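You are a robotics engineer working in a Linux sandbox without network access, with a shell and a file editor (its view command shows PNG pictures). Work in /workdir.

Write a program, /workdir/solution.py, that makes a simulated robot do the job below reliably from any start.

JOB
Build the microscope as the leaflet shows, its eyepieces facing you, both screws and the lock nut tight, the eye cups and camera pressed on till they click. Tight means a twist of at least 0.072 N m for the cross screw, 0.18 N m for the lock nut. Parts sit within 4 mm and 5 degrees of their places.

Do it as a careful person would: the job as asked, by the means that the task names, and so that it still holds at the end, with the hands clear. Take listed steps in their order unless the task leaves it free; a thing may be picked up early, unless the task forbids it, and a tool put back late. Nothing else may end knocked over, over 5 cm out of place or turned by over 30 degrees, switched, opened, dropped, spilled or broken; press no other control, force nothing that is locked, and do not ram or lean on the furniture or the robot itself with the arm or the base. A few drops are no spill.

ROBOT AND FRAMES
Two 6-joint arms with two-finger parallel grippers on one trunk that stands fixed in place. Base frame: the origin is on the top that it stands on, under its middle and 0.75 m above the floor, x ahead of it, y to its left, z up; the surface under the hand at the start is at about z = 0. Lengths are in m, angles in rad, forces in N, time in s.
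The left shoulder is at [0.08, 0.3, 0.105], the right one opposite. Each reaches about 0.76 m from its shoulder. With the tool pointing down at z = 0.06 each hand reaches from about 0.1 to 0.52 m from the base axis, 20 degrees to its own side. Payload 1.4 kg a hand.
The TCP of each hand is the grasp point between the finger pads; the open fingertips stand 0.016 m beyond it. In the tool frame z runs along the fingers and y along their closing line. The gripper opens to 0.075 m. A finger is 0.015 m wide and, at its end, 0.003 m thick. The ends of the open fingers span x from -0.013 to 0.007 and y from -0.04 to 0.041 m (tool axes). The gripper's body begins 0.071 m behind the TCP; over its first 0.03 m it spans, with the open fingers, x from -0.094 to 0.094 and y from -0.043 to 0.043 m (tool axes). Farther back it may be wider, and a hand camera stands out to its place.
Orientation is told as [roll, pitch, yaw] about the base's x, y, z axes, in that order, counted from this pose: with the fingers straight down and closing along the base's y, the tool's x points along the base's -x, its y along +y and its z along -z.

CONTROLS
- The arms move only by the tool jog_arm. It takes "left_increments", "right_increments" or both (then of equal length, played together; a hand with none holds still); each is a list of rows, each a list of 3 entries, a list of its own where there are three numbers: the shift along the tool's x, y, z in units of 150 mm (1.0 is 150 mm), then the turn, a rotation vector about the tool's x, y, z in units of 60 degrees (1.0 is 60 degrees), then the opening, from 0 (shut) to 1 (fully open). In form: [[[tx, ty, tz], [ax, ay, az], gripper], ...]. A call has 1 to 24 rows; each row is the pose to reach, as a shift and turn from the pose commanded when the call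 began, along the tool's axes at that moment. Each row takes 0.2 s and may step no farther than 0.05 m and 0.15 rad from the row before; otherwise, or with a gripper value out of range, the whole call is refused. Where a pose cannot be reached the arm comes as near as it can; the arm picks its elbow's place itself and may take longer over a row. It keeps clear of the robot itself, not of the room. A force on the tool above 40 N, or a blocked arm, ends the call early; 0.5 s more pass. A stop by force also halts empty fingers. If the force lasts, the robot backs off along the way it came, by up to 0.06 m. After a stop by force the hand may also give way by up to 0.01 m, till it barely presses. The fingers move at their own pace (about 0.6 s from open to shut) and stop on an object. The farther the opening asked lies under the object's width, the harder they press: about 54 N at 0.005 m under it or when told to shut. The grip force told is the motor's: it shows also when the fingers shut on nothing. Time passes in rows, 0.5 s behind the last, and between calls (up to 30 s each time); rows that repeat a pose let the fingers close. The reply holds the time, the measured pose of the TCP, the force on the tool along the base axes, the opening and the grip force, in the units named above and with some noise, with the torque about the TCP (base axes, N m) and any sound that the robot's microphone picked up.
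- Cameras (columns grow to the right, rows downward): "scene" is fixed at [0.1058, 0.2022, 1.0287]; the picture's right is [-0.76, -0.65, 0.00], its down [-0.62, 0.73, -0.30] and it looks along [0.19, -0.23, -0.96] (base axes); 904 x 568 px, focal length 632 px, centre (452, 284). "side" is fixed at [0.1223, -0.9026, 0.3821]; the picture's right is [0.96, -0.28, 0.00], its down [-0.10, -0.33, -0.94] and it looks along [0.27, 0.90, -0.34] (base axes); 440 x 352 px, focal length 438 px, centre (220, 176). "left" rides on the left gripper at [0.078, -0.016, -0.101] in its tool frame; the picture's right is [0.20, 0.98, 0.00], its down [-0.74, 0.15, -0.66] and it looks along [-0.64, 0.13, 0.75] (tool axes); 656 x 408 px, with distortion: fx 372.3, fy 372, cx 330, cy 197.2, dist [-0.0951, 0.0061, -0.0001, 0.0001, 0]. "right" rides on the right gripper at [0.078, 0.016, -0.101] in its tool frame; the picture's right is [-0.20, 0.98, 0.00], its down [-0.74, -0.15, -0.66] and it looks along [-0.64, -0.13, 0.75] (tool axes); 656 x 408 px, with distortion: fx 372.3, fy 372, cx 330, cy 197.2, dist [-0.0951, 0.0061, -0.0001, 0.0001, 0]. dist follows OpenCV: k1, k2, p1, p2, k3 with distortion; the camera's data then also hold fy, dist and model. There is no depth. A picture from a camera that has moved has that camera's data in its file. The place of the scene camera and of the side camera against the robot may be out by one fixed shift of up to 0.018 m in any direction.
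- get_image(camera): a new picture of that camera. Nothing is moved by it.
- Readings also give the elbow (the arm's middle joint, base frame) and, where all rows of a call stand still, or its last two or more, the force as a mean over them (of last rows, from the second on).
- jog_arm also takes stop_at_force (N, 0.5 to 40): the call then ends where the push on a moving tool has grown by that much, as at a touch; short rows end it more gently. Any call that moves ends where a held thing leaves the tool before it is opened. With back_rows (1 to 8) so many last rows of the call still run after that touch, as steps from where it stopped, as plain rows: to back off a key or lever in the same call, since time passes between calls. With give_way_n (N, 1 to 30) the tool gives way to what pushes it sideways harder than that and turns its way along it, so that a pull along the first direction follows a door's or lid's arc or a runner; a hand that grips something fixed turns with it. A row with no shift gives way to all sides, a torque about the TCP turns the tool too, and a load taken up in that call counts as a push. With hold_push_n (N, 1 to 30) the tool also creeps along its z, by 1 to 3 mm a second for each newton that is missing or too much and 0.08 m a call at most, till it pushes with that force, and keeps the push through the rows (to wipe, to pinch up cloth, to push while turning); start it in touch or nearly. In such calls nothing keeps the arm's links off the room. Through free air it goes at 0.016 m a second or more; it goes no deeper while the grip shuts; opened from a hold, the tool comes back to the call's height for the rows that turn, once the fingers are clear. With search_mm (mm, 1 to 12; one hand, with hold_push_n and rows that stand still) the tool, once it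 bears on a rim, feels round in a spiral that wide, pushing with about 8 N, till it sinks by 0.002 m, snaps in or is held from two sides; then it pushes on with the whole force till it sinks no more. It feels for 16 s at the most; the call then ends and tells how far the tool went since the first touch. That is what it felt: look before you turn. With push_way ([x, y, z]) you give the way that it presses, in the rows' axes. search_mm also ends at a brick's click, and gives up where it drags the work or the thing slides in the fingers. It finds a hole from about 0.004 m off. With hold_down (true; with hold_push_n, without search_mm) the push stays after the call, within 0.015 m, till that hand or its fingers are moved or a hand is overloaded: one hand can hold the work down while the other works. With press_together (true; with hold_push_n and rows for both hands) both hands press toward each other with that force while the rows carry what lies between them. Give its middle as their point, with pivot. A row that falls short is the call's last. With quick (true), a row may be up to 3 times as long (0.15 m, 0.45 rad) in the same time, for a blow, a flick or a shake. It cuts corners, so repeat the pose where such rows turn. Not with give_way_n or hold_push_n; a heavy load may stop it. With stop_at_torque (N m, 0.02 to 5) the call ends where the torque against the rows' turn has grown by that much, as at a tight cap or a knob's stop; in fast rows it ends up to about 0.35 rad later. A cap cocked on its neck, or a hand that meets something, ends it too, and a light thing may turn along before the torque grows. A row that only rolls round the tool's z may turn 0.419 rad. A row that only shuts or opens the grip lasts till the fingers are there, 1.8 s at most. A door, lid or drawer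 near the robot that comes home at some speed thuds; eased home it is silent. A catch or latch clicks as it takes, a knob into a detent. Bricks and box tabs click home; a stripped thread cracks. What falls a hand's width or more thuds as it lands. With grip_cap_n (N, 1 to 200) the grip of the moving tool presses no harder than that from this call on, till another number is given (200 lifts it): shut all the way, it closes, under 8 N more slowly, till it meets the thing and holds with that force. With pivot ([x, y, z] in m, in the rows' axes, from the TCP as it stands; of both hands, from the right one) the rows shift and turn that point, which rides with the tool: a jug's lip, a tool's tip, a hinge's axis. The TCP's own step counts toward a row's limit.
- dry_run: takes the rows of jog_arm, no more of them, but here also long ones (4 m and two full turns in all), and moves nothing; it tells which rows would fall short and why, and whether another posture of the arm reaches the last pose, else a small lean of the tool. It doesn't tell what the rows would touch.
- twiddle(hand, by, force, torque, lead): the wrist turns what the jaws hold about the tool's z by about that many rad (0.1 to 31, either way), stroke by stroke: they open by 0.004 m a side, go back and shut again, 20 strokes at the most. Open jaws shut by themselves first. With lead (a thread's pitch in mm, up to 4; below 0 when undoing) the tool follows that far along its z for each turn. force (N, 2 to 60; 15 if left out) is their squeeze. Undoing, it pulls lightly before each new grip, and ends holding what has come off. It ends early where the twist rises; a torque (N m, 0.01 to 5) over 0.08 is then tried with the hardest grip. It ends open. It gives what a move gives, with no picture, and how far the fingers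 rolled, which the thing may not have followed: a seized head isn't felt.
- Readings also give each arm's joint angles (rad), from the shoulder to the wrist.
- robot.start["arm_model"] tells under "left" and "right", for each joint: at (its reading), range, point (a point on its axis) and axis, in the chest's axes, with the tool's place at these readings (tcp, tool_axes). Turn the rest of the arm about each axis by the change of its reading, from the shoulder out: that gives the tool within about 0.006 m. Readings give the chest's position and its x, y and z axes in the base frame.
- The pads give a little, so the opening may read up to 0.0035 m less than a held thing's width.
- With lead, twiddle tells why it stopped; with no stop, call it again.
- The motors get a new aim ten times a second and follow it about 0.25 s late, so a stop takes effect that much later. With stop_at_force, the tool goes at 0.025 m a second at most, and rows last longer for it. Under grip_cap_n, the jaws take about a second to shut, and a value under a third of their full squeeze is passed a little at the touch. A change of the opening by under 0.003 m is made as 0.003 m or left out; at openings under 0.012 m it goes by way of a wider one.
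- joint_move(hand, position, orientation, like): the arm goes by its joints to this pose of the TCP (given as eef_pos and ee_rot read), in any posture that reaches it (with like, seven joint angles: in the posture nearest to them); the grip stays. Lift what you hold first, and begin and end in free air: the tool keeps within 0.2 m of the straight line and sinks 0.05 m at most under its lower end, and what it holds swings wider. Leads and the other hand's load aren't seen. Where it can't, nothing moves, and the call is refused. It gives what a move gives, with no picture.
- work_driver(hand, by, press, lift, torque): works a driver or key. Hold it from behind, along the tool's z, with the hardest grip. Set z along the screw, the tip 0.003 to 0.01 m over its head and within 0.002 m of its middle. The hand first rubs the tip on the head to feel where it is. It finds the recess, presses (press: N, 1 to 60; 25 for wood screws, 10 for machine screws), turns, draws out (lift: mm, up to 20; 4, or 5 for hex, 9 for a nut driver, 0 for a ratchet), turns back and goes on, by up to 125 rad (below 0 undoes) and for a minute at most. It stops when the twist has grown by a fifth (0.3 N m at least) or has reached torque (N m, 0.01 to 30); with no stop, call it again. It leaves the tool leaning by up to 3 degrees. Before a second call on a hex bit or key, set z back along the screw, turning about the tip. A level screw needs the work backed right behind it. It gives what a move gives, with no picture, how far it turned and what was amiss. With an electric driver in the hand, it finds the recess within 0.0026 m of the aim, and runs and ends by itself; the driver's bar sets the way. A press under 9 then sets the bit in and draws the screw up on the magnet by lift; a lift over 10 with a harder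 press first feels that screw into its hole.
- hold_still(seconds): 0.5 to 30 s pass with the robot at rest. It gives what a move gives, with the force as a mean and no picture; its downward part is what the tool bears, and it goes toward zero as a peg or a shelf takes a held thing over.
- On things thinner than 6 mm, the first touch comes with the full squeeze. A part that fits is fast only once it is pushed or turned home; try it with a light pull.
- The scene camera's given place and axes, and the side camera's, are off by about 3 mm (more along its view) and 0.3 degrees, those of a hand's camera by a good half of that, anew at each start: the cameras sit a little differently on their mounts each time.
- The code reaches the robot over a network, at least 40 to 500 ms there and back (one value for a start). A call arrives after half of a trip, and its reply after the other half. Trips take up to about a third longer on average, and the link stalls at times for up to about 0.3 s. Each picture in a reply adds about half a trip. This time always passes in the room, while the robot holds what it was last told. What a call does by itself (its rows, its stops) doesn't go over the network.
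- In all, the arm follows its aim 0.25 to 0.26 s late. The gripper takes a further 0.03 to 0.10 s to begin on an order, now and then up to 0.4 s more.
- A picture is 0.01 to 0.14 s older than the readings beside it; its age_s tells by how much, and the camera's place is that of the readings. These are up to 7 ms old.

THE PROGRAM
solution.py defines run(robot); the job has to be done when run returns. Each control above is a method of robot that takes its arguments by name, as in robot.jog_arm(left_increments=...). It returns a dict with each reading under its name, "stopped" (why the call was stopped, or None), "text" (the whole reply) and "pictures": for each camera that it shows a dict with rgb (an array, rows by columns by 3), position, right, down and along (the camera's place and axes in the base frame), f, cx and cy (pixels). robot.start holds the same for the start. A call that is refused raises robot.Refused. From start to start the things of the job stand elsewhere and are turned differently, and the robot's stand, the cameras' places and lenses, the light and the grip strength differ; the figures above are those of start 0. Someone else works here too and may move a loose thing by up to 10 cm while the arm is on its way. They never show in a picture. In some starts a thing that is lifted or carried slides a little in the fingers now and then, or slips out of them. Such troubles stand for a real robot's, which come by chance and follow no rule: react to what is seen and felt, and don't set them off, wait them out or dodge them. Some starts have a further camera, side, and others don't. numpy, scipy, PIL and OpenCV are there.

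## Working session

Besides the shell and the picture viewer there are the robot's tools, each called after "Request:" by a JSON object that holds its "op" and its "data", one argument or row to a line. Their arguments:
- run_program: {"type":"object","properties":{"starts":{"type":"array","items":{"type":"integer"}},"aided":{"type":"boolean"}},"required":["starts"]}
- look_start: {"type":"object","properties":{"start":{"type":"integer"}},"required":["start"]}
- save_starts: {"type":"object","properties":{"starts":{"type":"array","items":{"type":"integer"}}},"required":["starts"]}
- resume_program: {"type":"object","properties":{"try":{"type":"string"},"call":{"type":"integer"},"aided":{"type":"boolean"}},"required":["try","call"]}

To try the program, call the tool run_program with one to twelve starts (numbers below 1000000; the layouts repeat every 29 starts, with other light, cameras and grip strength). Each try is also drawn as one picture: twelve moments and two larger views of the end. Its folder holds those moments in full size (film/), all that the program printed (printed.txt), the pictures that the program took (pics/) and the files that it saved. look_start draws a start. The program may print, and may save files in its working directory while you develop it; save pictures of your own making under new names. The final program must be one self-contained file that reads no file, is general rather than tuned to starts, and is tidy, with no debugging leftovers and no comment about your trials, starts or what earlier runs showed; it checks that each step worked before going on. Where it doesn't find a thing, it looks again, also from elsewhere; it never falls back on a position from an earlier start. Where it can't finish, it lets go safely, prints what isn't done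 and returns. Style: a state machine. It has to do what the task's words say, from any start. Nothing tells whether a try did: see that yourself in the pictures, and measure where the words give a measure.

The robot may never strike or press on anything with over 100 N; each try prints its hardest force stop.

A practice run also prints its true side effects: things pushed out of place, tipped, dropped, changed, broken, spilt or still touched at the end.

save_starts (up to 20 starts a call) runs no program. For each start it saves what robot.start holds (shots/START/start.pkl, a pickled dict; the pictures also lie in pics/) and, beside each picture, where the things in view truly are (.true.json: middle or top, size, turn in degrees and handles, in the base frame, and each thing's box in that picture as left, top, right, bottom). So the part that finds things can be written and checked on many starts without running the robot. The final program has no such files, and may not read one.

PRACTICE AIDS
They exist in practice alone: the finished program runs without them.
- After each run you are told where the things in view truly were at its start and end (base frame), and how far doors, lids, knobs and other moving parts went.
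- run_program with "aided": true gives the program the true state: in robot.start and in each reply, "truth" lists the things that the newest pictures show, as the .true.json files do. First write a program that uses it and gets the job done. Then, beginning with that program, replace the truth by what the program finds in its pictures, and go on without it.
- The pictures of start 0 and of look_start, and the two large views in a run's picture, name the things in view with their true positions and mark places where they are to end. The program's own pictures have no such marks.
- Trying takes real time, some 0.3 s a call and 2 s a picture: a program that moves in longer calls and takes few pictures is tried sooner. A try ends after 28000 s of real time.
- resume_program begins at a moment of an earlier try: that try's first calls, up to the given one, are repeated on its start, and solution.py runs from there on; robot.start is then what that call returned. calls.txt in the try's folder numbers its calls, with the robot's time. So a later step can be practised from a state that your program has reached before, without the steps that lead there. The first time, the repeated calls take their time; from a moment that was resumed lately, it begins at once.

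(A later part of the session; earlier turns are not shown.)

```bash
cd /workdir && cat src/o_job.py src/n_base.py
```

```text
from n_base import *
# ---------------------------------------------------------------------------------------------
# The job, as a state machine. Each state is a method that gives the next one.

SHADING_STEP, HEAD_STEP = (next(step for step in STEPS if step.kind is kind) for kind in (LAMP, HEAD))


class Job:
    MOST_TROUBLES, MOST_ERRANDS, MOST_TRIES = 12, 25, 4

    def __init__(self, robot):
        self.robot, self.hands = robot, Hands(robot)
        self.world = self.hands.world
        self.built, self.tries, self.undone = {"base": self.world.base}, collections.Counter(), []
        self.errand = self.trouble = None
        self.troubles = self.errands = 0
        self.state = self.survey

    @property
    def step(self):
        return next((step for step in STEPS if step.name not in self.built), None)

    @property
    def carrier(self):
        return self.built[self.step.carrier]

    @property
    def parts(self):
        """The things that may serve for the step in hand."""
        return [thing for thing in self.world.things if thing.kind is self.step.kind and thing not in self.built.values()]

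    @property
    def fitted(self):
        """The part that has been put in its place but not yet accepted."""
        return next((thing for thing in self.parts if thing.known and thing.parent is self.carrier), None)

    @property
    def askew(self):
        """The first step whose part may have spun out of line."""
        for step in STEPS:
            thing = self.built.get(step.name)
            if step.spins and thing and self.tries["straightening", step.name] < self.MOST_TRIES:
                if abs(step.offset(thing)[5]) + math.sqrt(thing.doubt(thing.parent)[5, 5]) > 3 * DEG:
                    return step
        return None

    def run(self):
        while self.state:
            try:
                self.state = self.state()
            except (Trouble, self.robot.Refused) as trouble:
                note("TROUBLE", trouble)
                self.trouble, self.troubles = trouble, self.troubles + getattr(trouble, "weight", 1)
                self.state = self.recover if self.troubles < self.MOST_TROUBLES else self.give_up
            checkpoint(self)

    def survey(self):
        self.hands.survey()
        return self.plan

    def plan(self):
        world, step = self.world, self.step
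        self.need([world.base])
        if step is FACING_STEP and not self.fitted and world.askance() and self.errands < self.MOST_ERRANDS:
            return self.face
        if self.askew:
            return self.straighten
        if step is None:
            return self.finish
        if self.fitted:
            return self.check
        return self.stage if step.kind in (COLUMN, LONG, BARREL) else self.fetch

    def stage(self):
        """Before the microscope grows, brings in the parts that would be out of reach in their turn."""
        for thing in self.world.movable():
            if thing not in self.parts and self.tries["staging", thing] < self.MOST_TRIES and not stays_in_reach(self.world, thing):
                self.errand = rescue(self.world, thing)
                self.tries["staging", thing] += 1 if self.errand else self.MOST_TRIES
                note("errand staging", thing.kind.name, self.errand and (self.errand.thing.kind.name, desc(self.errand.pick), desc(self.errand.goal), self.errand.goal.T[:2, 3]))
                if self.errand:
                    return self.take
        return self.fetch

    def fetch(self):
        self.need(self.parts)
        errand = self.step.thread and self.errands < 4 and Turning(self.hands, self.step, self.carrier, self.parts[0]).clearing()
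        return self.start(errand or Fetching(self.world, self.step, self.carrier).errand(self.errands < 3))

    def need(self, things):
        if not any(thing.known for thing in things):
            self.hands.find(things[:1], things[0].T[:2, 3])
            if not things[0].known:
                raise Stuck("no %s is found" % things[0].kind.name)

    def start(self, errand):
        self.errand, self.errands = errand, self.errands + 1
        if errand is None or self.errands > self.MOST_ERRANDS:
            raise Stuck("there is no way to get at the %s" % self.step.name)
        note("errand", self.step.name, errand.thing.kind.name, errand.fits, desc(errand.pick), desc(errand.goal), errand.goal.T[:2, 3])
        return self.take

    def face(self):
        """Turns the base to face the robot, once the parts round it are cleared away."""
        facing = Facing(self.hands, self.built["column"])
        errand = facing.clearing()
        if errand:
            return self.start(errand)
        self.errands += 1
        facing.stroke()
        if not self.world.askance():
            self.errands = self.troubles = 0
        return self.plan

    def take(self):
        if self.errand.pick.grip.pull is not None:
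            self.hands.draw_in(self.errand.thing, self.errand.pick)
            return self.plan
        self.hands.pick(self.errand.thing, self.errand.pick)
        return self.fit if self.errand.fits else self.set_down

    def set_down(self):
        self.hands.put(self.errand.goal)
        return self.plan

    def fit(self):
        fitting = Fitting(self.hands, self.step, self.carrier, self.errand.goal)
        fitting.insert()
        fitting.let_go()
        self.trouble = None
        return self.check

    def check(self):
        """Looks whether the part sits in its place. One that doesn't is taken off and fitted anew."""
        step, thing = self.step, self.fitted
        self.hands.examine(thing, step)
        if self.askew:
            return self.straighten
        if not step.is_home(thing):
            thing.loosen(loosely(thing.shape, 1 * MM, np.array([2, 2, 0.1])))
            self.hands.examine(thing, step, 2)
        if not step.is_home(thing):
            thing.rise = (self.carrier.T @ step.seat)[:3, 2] * (max(step.depth - step.offset(thing)[2], 0) + HOVER)
            thing.attach(None)
            raise Trouble("the %s is not home" % step.name)
        if step.clicks and not self.world.clicked:
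            return self.press
        return self.turn if step.thread else self.accept

    def press(self):
        step, thing = self.step, self.fitted
        self.tries["pressing", step.name] += 1
        if self.tries["pressing", step.name] > self.MOST_TRIES:
            self.undone.append("the click of the " + step.name)
            return self.accept
        Pressing(self.hands, step, thing).run()
        HEAD_STEP.seat_in_belief(self.carrier)
        thing.loosen(spread(0.7 * MM, 0.1))
        return self.check

    def turn(self):
        Turning(self.hands, self.step, self.carrier, self.fitted).run(self.trouble is not None)
        return self.accept

    def accept(self):
        step, thing = self.step, self.fitted
        step.seat_in_belief(thing)
        self.built[step.name], self.trouble, self.troubles, self.errands = thing, None, 0, 0
        self.world.refused.clear()
        self.world.thudded = False
        self.tries.clear()
        for other in self.built.values() if self.step is SHADING_STEP else ():
            other.loosen(other.spin())
        return self.plan

    def straighten(self):
        step = self.askew
        thing = self.built[step.name]
        self.tries["straightening", step.name] += 1
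        self.hands.examine(thing, step, 1)
        stance = abs(step.offset(thing)[5]) > 2 * DEG and turning_stance(self.world, thing, -step.offset(thing)[5])
        note("straighten", step.name, step.offset(thing), stance and desc(stance))
        if stance:
            self.hands.seize(thing, stance)
            fitting = Fitting(self.hands, step, self.built[step.carrier], stance)
            fitting.straighten()
            fitting.let_go()
            self.hands.examine(thing, step, 1)
            step.seat_in_belief(thing)
        return self.plan

    def recover(self):
        if isinstance(self.trouble, Lost):
            self.seek(self.trouble.thing)
        elif isinstance(self.trouble, Stuck):
            self.world.refused.clear()
            self.doubt_parts()
            self.hands.look_round()
        self.empty_hands()
        return self.plan

    def doubt_parts(self):
        """Looks from near by whether the parts for the step in hand lie where they are believed to."""
        for thing in self.parts if self.step else ():
            if thing.known and thing.loose:
                view = self.hands.inspect(apply(thing.T, thing.shape.centre), lambda ray: 2 * ray[2], "right" if thing.T[1, 3] < 0.08 else "left")
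                if not self.hands.vouches(view, thing):
                    self.world.doubt_in(thing)

    def seek(self, thing):
        if thing not in self.built.values() or len(self.built) == 1:
            over_seat = thing.parent and thing in self.parts and norm((inv(self.carrier.T @ self.step.seat) @ thing.T)[:2, 3]) < 0.02
            self.hands.forget(thing)
            if not (over_seat and self.hands.finds_in_seat(thing, self.step, self.carrier)):
                self.hands.find([thing], thing.T[:2, 3])

    def empty_hands(self):
        """Puts a held part back where it came from; a built one is let go where it is."""
        for arm in self.hands.arms.values():
            step = next((step for step in STEPS if arm.held and self.built.get(step.name) is arm.held), None)
            if step:
                arm.held.attach(self.built[step.carrier])
                arm.grip(min(arm.tool.width + 7 * MM, FULL))
            elif arm.held:
                self.hands.put_away(arm, self.errand.pick)

    def give_up(self):
        for action in (self.empty_hands, self.hands.lower_and_open, self.hands.park_both):
            with contextlib.suppress(Trouble, self.robot.Refused):
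                action()
        print("Stopped because %s." % self.trouble)
        return self.report

    def finish(self):
        self.hands.park_both()
        return self.report

    def report(self):
        for step in STEPS:
            if step.name not in self.built:
                self.undone.append("the " + step.name)
            elif step.spins and abs(step.offset(self.built[step.name])[5]) > 5 * DEG:
                self.undone.append("the heading of the " + step.name)
        print("Not done: %s." % ", ".join(self.undone) if self.undone else "The microscope is built.")


def run(robot):
    Job(robot).run()


def checkpoint(job):
    pass
from m_turn import *
# ---------------------------------------------------------------------------------------------
# Turning the base on the table. The column, once screwed on, is the handle.

FACING_STEP = next(step for step in STEPS if step.name == "right screw")
BASE_RIM = np.array([(x, y, 12, 11) for x in np.linspace(-69.5, 69.5, 9) for y in np.linspace(-89.5, 89.5, 11)]) * MM


class Facing:
    LIFT = 7

    def __init__(self, hands, column):
        self.hands, self.world, self.base, self.column = hands, hands.world, hands.world.base, column
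        self.loose = self.world.movable()
        self.planner = Planner(self.world, column, self.loose + self.world.built())
        options = [(self.cost(poses), poses) for poses in self.courses()]
        cost, self.poses = min(options, key=lambda option: option[0])
        self.stance, self.count = max(self.holds(), key=lambda hold: hold[1] + 0.05 * hold[0].grip.lean - hold[0].cost, default=(None, 0))
        note("facing", cost, len(self.poses), self.count, self.stance and desc(self.stance))
        if cost == math.inf or self.count < min(4, len(self.poses)):
            raise Stuck("there is no room to turn the base")

    def courses(self):
        """Lists of poses by which the base first slides, then turns."""
        T, angle = self.base.T, misheading(self.base)
        for x in (0.32, 0.34, 0.36, np.clip(T[0, 3], 0.31, 0.37)):
            for dy in (0, -0.02, 0.02, -0.04, 0.04):
                way = np.array([x - T[0, 3], dy, 0])
                slid = [pose(way * s) @ T for s in np.linspace(0, 1, round(norm(way) / 0.01) + 1)]
                for turn in [angle] + [angle - math.copysign(2 * math.pi, angle)] * (abs(angle) > 2.5):
                    yield slid + [slid[-1] @ rz(a) for a in np.linspace(0, turn, int(abs(turn) / 0.08) + 2)[1:]]

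    def swept(self, poses):
        return np.vstack([moved(T, BASE_RIM) for T in poses[::-2]])

    def cost(self, poses):
        balls = self.swept(poses)
        room = min(self.world.table.distances(balls[:, :3] + UP * 0.015).min() - 0.011,
                   *(shape.distance(apply(inv(T), balls[:, :3])).min() - 0.011 for shape, T in self.planner.others + ROBOT))
        return math.inf if room < 6 * MM else sum(touches(thing, balls, 0.012) for thing in self.loose) + 0.05 * len(poses) + 0.03 / room

    def holds(self):
        """The stances at the column with nearly level fingers, each with the number of poses that the hand can follow."""
        near, back = Planner(self.world, self.column, self.loose), inv(self.base.T)

        def free(stance, T):
            return self.planner.allows(stance, [T @ back @ X for X in stance.poses[-4::3]])

        for hand in HANDS:
            for grip in (grip for grip in near.grips if grip.lean > 40 and grip.T[2, 3] < 0.1):
                for option in near.reaches(hand, self.column.T, grip, UP * MM):
                    stance = near.stance(hand, self.column.T, grip, UP * MM, [option])
                    if stance:
                        yield stance.against(self.column), next((k for k, T in enumerate(self.poses) if not free(stance, T)), len(self.poses))

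    def clearing(self):
        """An errand that takes a part out of the way of the base or the hand, if one is in it."""
        tool, held = self.world.tools[self.stance.hand], self.column.local @ self.stance.grip.T
        balls = np.vstack([self.swept(self.poses)] + [tool.balls(tool.rough_joints(T @ held), self.stance.opening) for T in self.poses[:self.count:2]])
        things = [thing for thing in self.loose if touches(thing, balls, 0.01)]
        errand = removal(self.world, things, balls)
        if things and not errand:
            raise Stuck("there is no room to turn the base")
        return errand

    def stroke(self):
        """Takes the base as far along its course as the hand can go, bearing a part of its weight."""
        base, seat = self.base, self.column.local
        arm = self.hands.seize(self.column, self.stance)
        self.column.reset(base, seat, self.column.play)
        held, way = inv(base.T) @ arm.tool.T, base.T[:3, :3].T @ self.stance.way
        poses = [between(A, B, s) for A, B in zip(self.poses, self.poses[1:self.count]) for s in (0.5, 1)]
        rows = [arm.command(T @ held, UP * min(2 + 2 * k, self.LIFT)) for k, T in enumerate(self.poses[:1] * 2 + poses)]
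        arm.play(rows + rows[-1:])
        note("base turned", arm.tool.width, arm.force, np.array(arm.reply[arm.hand + "_wrist_torque"]), twist(inv(self.poses[self.count - 1] @ held) @ arm.tool.T))
        T = arm.tool.T @ inv(held)
        base.put(shift(*T[:2, 3], 0) @ rz(yaw_of(T)), 4 * MM, 4)
        arm.glide([base.T @ held] * 2)
        arm.grip(self.stance.opening)
        arm.glide([pose(base.T[:3, :3] @ way * self.stance.standoff) @ arm.tool.T], 8 * MM)
        self.hands.look(arm.hand)
        view = self.hands.inspect(base.T[:3, 3], lambda ray: ray[2], arm.hand, (0.3, 0.35, 0.26))
        if not view.shows(base):
            self.world.seek(view, base, self.poses[:self.count], base.nudged())
        if not view.shows(base):
            raise Lost(base)
```

```bash
cd /workdir && cat src/i_plan.py
```

```text
from h_space import *
# ---------------------------------------------------------------------------------------------
# Choosing grips, and places on the table to change them.

STANDOFFS = (40 * MM, 55 * MM, 70 * MM)
BODY_GAP, JOINT_GAP = 4 * MM, 0.07
EASY_PLACE = np.array([0.35, -0.3, 0])
LOW_POINTS = np.array([(x * MM, y * MM, z * MM, 1) for x, z in ((7, 16), (-6, 16), (-94, -59), (90, -100)) for y in (3, -3)]).T


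class Stance:
    """A hand at a part: the part's pose, the grip, the way and length by which the open hand comes and goes, and its poses."""

    def __init__(self, hand, T, grip, way, standoff, opening, poses, cost):
        self.hand, self.T, self.grip, self.way, self.standoff, self.opening, self.poses = hand, T, grip, way, standoff, opening, poses
        self.cost = cost + grip.cost + 0.15 * (hand == "left")

    def against(self, thing):
        """The same stance, taken as a grip on this thing in its present pose."""
        stance = copy.copy(self)
        stance.grip, stance.T = self.grip.shifted(inv(thing.T) @ self.T @ self.grip.T), thing.T
        return stance


def cheapest(options):
    return sorted(filter(None, options), key=lambda option: option.cost)


def is_sound(kind, grip):
    """Whether nothing but the pads meets the part."""
    balls = moved(grip.T, hand_balls("right", grip.width + 2.5 * MM))
    d = kind.shape.distance(balls[:, :3]) - balls[:, 3] * (balls[:, 3] > 5 * MM)
    return d.min() > 0 and d[2 * len(FINGER):].min() > BODY_GAP


@functools.lru_cache(None)
def sound_grips(kind):
    return [grip for grip in kind.grips if is_sound(kind, grip)]


@functools.lru_cache(None)
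def table_grips(kind):
    """The sound grips in which the hand keeps off the table that the part rests on."""
    def keeps_off(T, width):
        balls = moved(T, hand_balls("right", width + 7 * MM))
        heights = balls[:, 2] - balls[:, 3]
        return heights.min() > kind.gap and heights[2 * len(FINGER):].min() > BODY_GAP + 0.5 * MM
    return [grip for grip in sound_grips(kind) if any(keeps_off(kind.rests[0] @ turn @ grip.T, grip.width) for turn in kind.turns)]


def skewed(grip):
    turns = [np.array([x, 0, z]) * DEG for x in (-12, -6, 0, 6, 12) for z in (-12, -6, 0, 6, 12) if 0 < math.hypot(x, z) < 14]
    return [grip.shifted(grip.T @ about(grip.spot, nudge(np.r_[0, 0, 0, turn])), squared=grip, cost=grip.cost + 3 * norm(turn)) for turn in turns]


@functools.lru_cache(None)
def tip_grips(kind):
    """Finely graded grips that hold a part near its top or its edge, with the very ends of the fingers, some of them askew."""
    grips = []
    for grip in sound_grips(kind):
        pad, axis = apply(grip.T, grip.spot + (0, grip.width / 2, 0)), grip.axis if kind.folds else np.eye(4)
        along = np.cross(grip.T[:3, 1], UP) * 12 * MM
        rises = [0.0] + [z for z in (3 * MM, 6 * MM) if kind.shape.distance((pad + UP * (z + 3 * MM))[None])[0] < 1 * MM][-1:]
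        if axis is None:
            moves = [pose(along * s) for s in (0, 1, -1) if not s or kind.shape.distance((pad + 1.3 * s * along)[None])[0] < 1 * MM]
        else:
            moves = [axis @ rz(angle * DEG) @ inv(axis) for angle in (-10, 0, 10)]
        for rise, move, lean, depth in itertools.product(rises, moves, (-3, 0, 3) if grip.lean < 30 else (-2, 0, 2), (13 * MM, 15.5 * MM)):
            spot = np.array([grip.spot[0], 0, max(depth, grip.spot[2])])
            grips.append(grip.shifted(shift(0, 0, rise) @ move @ grip.T @ pose(grip.spot) @ ry(lean * DEG) @ pose(-spot),
                                      spot=spot, cost=grip.cost + 100 * (depth - 13 * MM)))
            if not grip.squash and not lean and depth < 15 * MM and norm(move - np.eye(4)) < 1e-9:
                grips += skewed(grips[-1])
    return grips


class Planner:
    """Plans the handling of one thing. The things in ignored count as taken away, the bodies in added as standing there too."""

    BODY_GAP, ARRIVAL_GAP, LENIENCE = BODY_GAP, 7 * MM, 0.0

    def __init__(self, world, thing, ignored=(), added=()):
        self.world, self.thing, self.kind = world, thing, thing.kind
        self.others = [(t.shape, t.T) for t in world.known() if t is not thing and t not in ignored] + list(added)
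        self.spaces = {hand: Space(world, hand, self.others, True, 0.0, self.LENIENCE) for hand in HANDS}
        self.grips = sound_grips(self.kind)

    def strain(self, hand, T):
        """What a tool pose costs the joints; infinite where they don't reach it."""
        q = self.world.tools[hand].rough_joints(T)
        room = joint_room(q)
        if room < JOINT_GAP or self.world.refuses(hand, q):
            return math.inf
        return 0.03 / room + 0.1 * abs(q[4]) + 0.05 * abs(q[5]) + 0.2 * max(1.1 - q[2], 0)

    def near(self, hand, T):
        return norm(apply(T, self.kind.shape.centre) - ROOT[hand]) < 0.76 + self.kind.shape.radius

    def crowding(self, hand, poses, opening, margin=-math.inf):
        """What the nearness of things costs along these tool poses; infinite where the hand meets one."""
        space, worst = self.spaces[hand], 0.0
        for T in poses:
            q = space.tool.rough_joints(T)
            if joint_room(q) < JOINT_GAP - 0.03:
                return math.inf
            finger, body, _ = space.gaps(q, opening, T=T)
            if finger < max(self.kind.gap, margin) or body < max(self.BODY_GAP, margin):
                return math.inf
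            worst = max(worst, 0.3 * MM / (finger - self.kind.gap + 0.8 * MM) + 3 * MM / body)
        return worst

    def allows(self, stance, poses):
        """Whether the open hand of a stance reaches these tool poses and has room there."""
        return all(self.strain(stance.hand, T) < math.inf for T in poses) and self.crowding(stance.hand, poses, stance.opening) < math.inf

    def reaches(self, hand, T, grip, rise):
        """The part's like poses in which a hand reaches a grip over the table, with the strain; the easiest first."""
        poses = T @ np.array(self.kind.turns)
        tips = (poses @ grip.T)[:, 2] @ (LOW_POINTS + np.outer((0, grip.width / 2, 0, 0), np.sign(LOW_POINTS[1])))
        found = []
        for P in poses[tips.min(1) > self.kind.gap - 0.5 * MM]:
            strain = self.strain(hand, P @ grip.T)
            if strain < math.inf:
                found.append((strain + self.strain(hand, pose(rise) @ P @ grip.T), P))
        return sorted((option for option in found if option[0] < math.inf), key=lambda option: option[0])

    def stance(self, hand, T, grip, rise, options=None):
        """The best way to stand at the part in pose T, from where it can be raised by the vector rise."""
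        for strain, P in options or self.reaches(hand, T, grip, rise):
            tool = P @ grip.T
            lifted = [pose(rise * s) @ tool for s in np.linspace(0, 1, int(norm(rise) / 0.02) + 2)]
            cost = self.crowding(hand, lifted, grip.width)
            for gape in (16 * MM, 7 * MM) if cost < math.inf else ():
                opening = min(grip.width + gape, 75 * MM)
                for way in (-tool[:3, 2], unit(UP - tool[:3, 2]), UP):
                    standoff, poses, coming = self.approach(hand, P, tool, way, opening)
                    if coming < math.inf:
                        return Stance(hand, P, grip, way, standoff, opening, lifted + poses, strain / 2 + max(cost, coming) + 2 * MM / gape)
        return None

    def approach(self, hand, P, tool, way, opening):
        """The length, poses and cost of a straight way from the part to where the open hand has room to arrive."""
        def gap(X):
            balls = moved(inv(P) @ X, hand_balls(hand, opening))
            return (self.kind.shape.distance(balls[:, :3]) - balls[:, 3]).min()

        for standoff in STANDOFFS:
            poses = [pose(way * standoff * s) @ tool for s in (0, 0.3, 0.6, 1)]
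            if gap(poses[-1]) > 11 * MM:
                cost = self.crowding(hand, poses, opening) if all(gap(X) > 1.5 * MM for X in poses[:-1]) else math.inf
                if cost == math.inf or self.crowding(hand, poses[-1:], opening, self.ARRIVAL_GAP) < math.inf:
                    return standoff, poses, cost
        return 0.0, [], math.inf

    def picks(self, hand, T, grips, most, rise=UP * HOVER):
        """Up to so many stances from which the part in pose T can be lifted, the best first."""
        found = []
        reached = [(grip, self.reaches(hand, T, grip, rise)) for grip in grips if self.near(hand, T)]
        for grip, options in sorted((r for r in reached if r[1]), key=lambda r: r[0].cost + r[1][0][0] / 2):
            found += filter(None, [self.stance(hand, T, grip, rise, options)])
            if len(found) == most:
                break
        return cheapest(found)

    def all_picks(self):
        return cheapest(s for hand in HANDS for s in self.picks(hand, self.thing.T, self.grips, 8, self.thing.rise))

    def in_place(self):
        """The stances at a part that is only to be turned or pressed where it sits."""
        return cheapest(s for hand in HANDS for s in self.picks(hand, self.thing.T, self.grips, 16, UP * MM))

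    def blindness(self, stance, step):
        """How unsure the hand's camera leaves the end of a part that hangs over its seat."""
        T = stance.T @ shift(0, 0, step.depth - step.short + 4 * MM)
        tool, picture = T @ stance.grip.T, self.world.blank(stance.hand, stance.grip.width)
        back = inv(tool @ MOUNT[stance.hand])
        bodies = [(self.kind.shape, T)] + [(t.shape, t.T) for t in self.world.built()]
        seen, firmness = [(shape, back @ X) for shape, X in bodies], np.zeros((2, 6, 6))
        for k, (shape, X) in enumerate(seen):
            if picture.may_show(apply(X, shape.centre), shape.radius):
                edges = Edges(picture, seen, k)
                J = edges.jacobian(picture, X) @ adjoint(inv(bodies[k][1]) @ T)
                firmness[min(k, 1)] += (J.T * edges.weight * edges.plain) @ J * 0.2
        A = adjoint(inv(T) @ tool)
        priors = [A @ spread(metres, degrees) @ A.T for metres, degrees in ((1 * MM, 2), (2 * MM, 0.5))]
        doubt = sum(np.linalg.inv(np.linalg.inv(P) + H) for P, H in zip(priors, firmness))
        return math.sqrt(doubt[0, 0] + doubt[1, 1])

    def fittings(self, hand, seat, step, grips):
        """The stances at which the part can be brought home to its seat, the best first."""
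        rise = seat[:3, 2] * (step.depth - step.short + HOVER)
        found = list(filter(None, [self.stance(hand, seat @ shift(0, 0, step.short), grip, rise) for grip in grips if self.near(hand, seat)]))
        for stance in found:
            stance.blind = self.blindness(stance, step)
            sight = unit((stance.grip.T @ MOUNT[hand])[:3, 3] - UP * step.depth)
            stance.cost += stance.blind / MM + 3 * max(0.4 - sight[2], 0)
        return cheapest(found)

    def spots(self, near):
        """Free places on the table, the nearest to a point and the roomiest first."""
        size = min(self.kind.shape.high[:2] - self.kind.shape.centre[:2])
        points = self.world.table.clear_points(size + 0.015)
        away = np.min([np.linalg.norm(points[:, :2] - root[:2], axis=1) for root in ROOT.values()], 0)
        points = points[(away > 0.17) & (away < 0.57)]
        balls = np.c_[points[:, :2], np.full(len(points), 0.08), np.zeros(len(points))]
        room = np.full(len(points), 0.09)
        for shape, T in self.others + ROBOT:
            for z in (0.004, 0.03):
                balls[:, 2] = z
                room = np.minimum(room, shape.distance(apply(inv(T), balls[:, :3])) + (0.0 if shape.high[2] > 0.03 else 0.01))
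        order = np.argsort(np.linalg.norm(points[:, :2] - near[:2], axis=1) - 3 * room)
        spots = []
        for p in points[order[room[order] > size + 0.02]]:
            if all(norm(p - other) > 0.035 for other in spots):
                spots.append(p)
        return spots

    def rests(self, spot):
        """The poses in which the part can stand on a spot with room round it."""
        count = 12 // (self.kind.folds or (1 if self.kind.rests[0][2, 2] < 0.9 else 12))
        centre = self.kind.shape.centre * (1, 1, 0)
        poses = [pose(spot) @ rz(k * math.pi / 6) @ self.kind.rests[0] @ pose(-centre) for k in range(count)]
        return [T for T in poses if self.has_room(T, 0.012)]

    def has_room(self, T, gap):
        skin = np.c_[self.kind.skin, np.zeros(len(self.kind.skin))]
        return (self.spaces["right"].distances(moved(shift(0, 0, 0.02) @ T, skin)).min() > gap
                and min(shape.distance(apply(inv(X) @ T, self.kind.skin)).min() for shape, X in self.others) > gap)

    def transfer(self, picks, spots, grips=None):
        """An errand that sets the part down on a spot from where it can be taken in its turn, in one of each hand's given grips."""
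        future = Planner(self.world, self.thing, added=self.world.coming(self.kind))
        grips = grips or dict.fromkeys(HANDS, self.grips)
        for spot in spots[:120] if picks else ():
            found = []
            for T in future.rests(spot):
                later = next((stance for hand in HANDS for stance in future.picks(hand, T, grips[hand], 1)), None)
                puts = ((pick, self.stance(pick.hand, T, pick.grip.held, UP * HOVER)) for pick in picks if later)
                pick, put = next((pair for pair in puts if pair[1]), (None, None))
                if put:
                    found.append(Errand(self.thing, pick, put, False, later.cost))
            if found:
                return cheapest(found)[0]
        return None


class TightPlanner(Planner):
    """Plans for a thing that no ordinary grip gets at, with little room to spare."""

    BODY_GAP, ARRIVAL_GAP, LENIENCE = 1.5 * MM, 2 * MM, 5.5 * MM

    def all_picks(self):
        T, rise = self.thing.T, self.thing.rise
        options = [(self.crowding(hand, [P @ grip.T], grip.width + 7 * MM) + grip.cost + strain / 4, hand, grip, (strain, P))
                   for hand in HANDS if self.near(hand, T) for grip in tip_grips(self.kind) for strain, P in self.reaches(hand, T, grip, rise)]
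        stances = (self.stance(hand, T, grip, rise, [option]) for cost, hand, grip, option in sorted(options, key=lambda option: option[0])
                   if cost < math.inf and is_sound(self.kind, grip.held))
        return cheapest(itertools.islice(filter(None, stances), 12))


class HookPlanner(Planner):
    """Plans for a ring that lies too far out for any grip: the shut fingertips reach into it and draw it toward the arm."""

    def all_picks(self):
        T, stances = self.thing.T, []
        postures = itertools.product(HANDS, (0, -20, 20), (52, 56, 60), (90, -90, 75, -75))
        for hand, turn, lean, roll in postures if self.kind is CUP and T[2, 2] > 0.9 else ():
            heading = rz(math.atan2(*(T[:3, 3] - ROOT[hand])[1::-1]) + turn * DEG)
            tool = pose(T[:3, 3]) @ heading @ mm(-2, 0, 12) @ ry(-lean * DEG) @ DOWN @ rz(roll * DEG) @ mm(0, 0, -16)
            pull, way = -0.04 * heading[:3, 0], unit(UP - 0.6 * heading[:3, 0])
            poses = [pose(pull * s + way * back) @ tool for s, back in ((0, 0.03), (0, 0), (0.5, 0), (1, 0), (1, 0.03))]
            cost = sum(self.strain(hand, X) for X in poses[:2]) + self.crowding(hand, poses, 0.0)
            if cost < math.inf and all(self.has_room(pose(pull * s) @ T, 3 * MM) for s in (0.5, 1.1)):
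                stances.append(Stance(hand, T, self.grips[0].shifted(inv(T) @ tool, width=0.0, pull=pull), way, 0.03, 0.0, poses, cost))
        return cheapest(stances)

    def transfer(self, picks, spots, grips=None):
        return next((Errand(self.thing, pick, pick, False) for pick in picks), None)


class Errand:
    """A thing to pick up, and the stance in which it is fitted or else set down."""

    def __init__(self, thing, pick, goal, fits, cost=0.0):
        self.thing, self.pick, self.goal, self.fits, self.cost = thing, pick, goal, fits, pick.cost + goal.cost + cost


class Fetching:
    """Chooses the next errand for a step: the fitting itself, a change of grip, or clearing something away."""

    def __init__(self, world, step, carrier):
        self.world, self.step, self.seat = world, step, carrier.T @ step.seat
        self.loose = world.movable()
        self.planners = [Planner(world, thing) for thing in self.loose if thing.kind is step.kind]

    def fittings(self, planner):
        return cheapest(s for hand in HANDS for s in planner.fittings(hand, self.seat, self.step, table_grips(planner.kind)))

    def direct(self, planner, fittings):
        goals = {(s.hand, s.grip): s for s in fittings}
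        return cheapest(Errand(planner.thing, pick, goals[hand, pick.grip], True) for hand in HANDS
                        for pick in planner.picks(hand, planner.thing.T, [s.grip for s in fittings if s.hand == hand], 6, planner.thing.rise))

    def regrip(self, planner, onward):
        spots = planner.spots((planner.thing.T[:3, 3] + self.world.base.T[:3, 3]) / 2)
        return cheapest([planner.transfer(planner.all_picks, spots, {hand: [s.grip for s in onward if s.hand == hand] for hand in HANDS})])

    def errand(self, choosy):
        """A choosy search changes the grip where that gives a clearly better fitting."""
        fittings = [self.fittings(planner) for planner in self.planners]
        if not any(fittings):
            return clearing(self.world, self.fittings(Planner(self.world, self.planners[0].thing, self.loose)))
        for slack in (0.6, math.inf) if choosy else (math.inf,):
            for way in (self.direct, self.regrip):
                found = cheapest(errand for planner, options in zip(self.planners, fittings) if options
                                 for errand in way(planner, [s for s in options if s.cost < options[0].cost + slack]))
                if found:
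                    return found[0]
        return next(filter(None, (rescue(self.world, planner.thing) for planner in self.planners)), None)


def stays_in_reach(world, thing):
    """Whether a hand will still get at a thing when the microscope has been built up to it."""
    planner = Planner(world, thing, world.movable(), world.coming(thing.kind))
    return any(planner.picks(hand, thing.T, planner.grips, 1) for hand in HANDS)


def rescue(world, thing):
    """An errand that brings a thing from an awkward place to an easier one, or that makes room for doing so.

    The best place is one where the right hand can take it from straight above."""
    upright = {"right": [grip for grip in sound_grips(thing.kind) if (thing.kind.rests[0] @ grip.T)[2, 2] < -0.98], "left": []}
    for method in (Planner, TightPlanner, HookPlanner):
        planner = method(world, thing)
        spots = [p for p in planner.spots((thing.T[:3, 3] + EASY_PLACE) / 2) if norm(p - thing.T[:3, 3]) > 0.05]
        errand = (planner.transfer(planner.all_picks, spots, upright) or planner.transfer(planner.all_picks, spots)
                  or clearing(world, method(world, thing, world.movable()).all_picks, [thing]))
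        if errand:
            return errand
    return None


def turning_stance(world, thing, angle):
    """A stance from which a part can be turned in its seat: at the part itself, or at an eye cup on it."""
    riders = [t for t in world.built() if t.parent is thing]
    later = Planner(world, thing, riders)
    for handle in [t for t in riders if t.kind is CUP] + [thing]:
        for stance in Planner(world, handle).in_place():
            stance = stance.against(thing)
            poses = [thing.T @ rz(angle * s) @ inv(thing.T) @ X for s in (0.5, 1.1) for X in stance.poses[-4::3]]
            if (handle is thing or abs(stance.grip.T[0, 1]) > 0.8) and later.allows(stance, poses):
                return stance
    return None


def clearing(world, stances, kept=(), depth=2):
    """An errand that takes a part out of the way of one of these stances."""
    options = []
    for stance in stances:
        tool = world.tools[stance.hand]
        balls = np.vstack([tool.balls(tool.rough_joints(T), stance.opening) for T in stance.poses])
        things = [t for t in world.movable() if t not in kept and touches(t, balls, BODY_GAP)]
        if things:
            options.append((len(things) + 0.5 * stance.cost, things, balls))
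    for _, things, balls in sorted(options, key=lambda option: option[0])[:4]:
        errand = removal(world, things, balls, kept, depth)
        if errand:
            return errand
    return None


def touches(thing, balls, gap):
    return (thing.shape.distance(apply(inv(thing.T), balls[:, :3])) - balls[:, 3]).min() < gap


def removal(world, things, balls, kept=(), depth=2):
    """An errand that moves one of these things to where it is clear of the balls, or that makes room for doing so."""
    for thing in things:
        planner, size = Planner(world, thing), thing.shape.radius + 0.02
        low = np.vstack([balls[balls[:, 2] - balls[:, 3] < thing.shape.high[2] + 0.02][::5], (*world.base.T[:3, 3], 0.15)])
        spots = [p for p in planner.spots(thing.T[:3, 3]) if (np.linalg.norm(low[:, :2] - p[:2], axis=1) - low[:, 3]).min() > size]
        errand = planner.transfer(planner.all_picks, spots)
        if errand:
            return errand
    for thing in things if depth else ():
        errand = clearing(world, Planner(world, thing, world.movable()).all_picks, [*kept, thing], depth - 1)
        if errand:
            return errand
    return None
```

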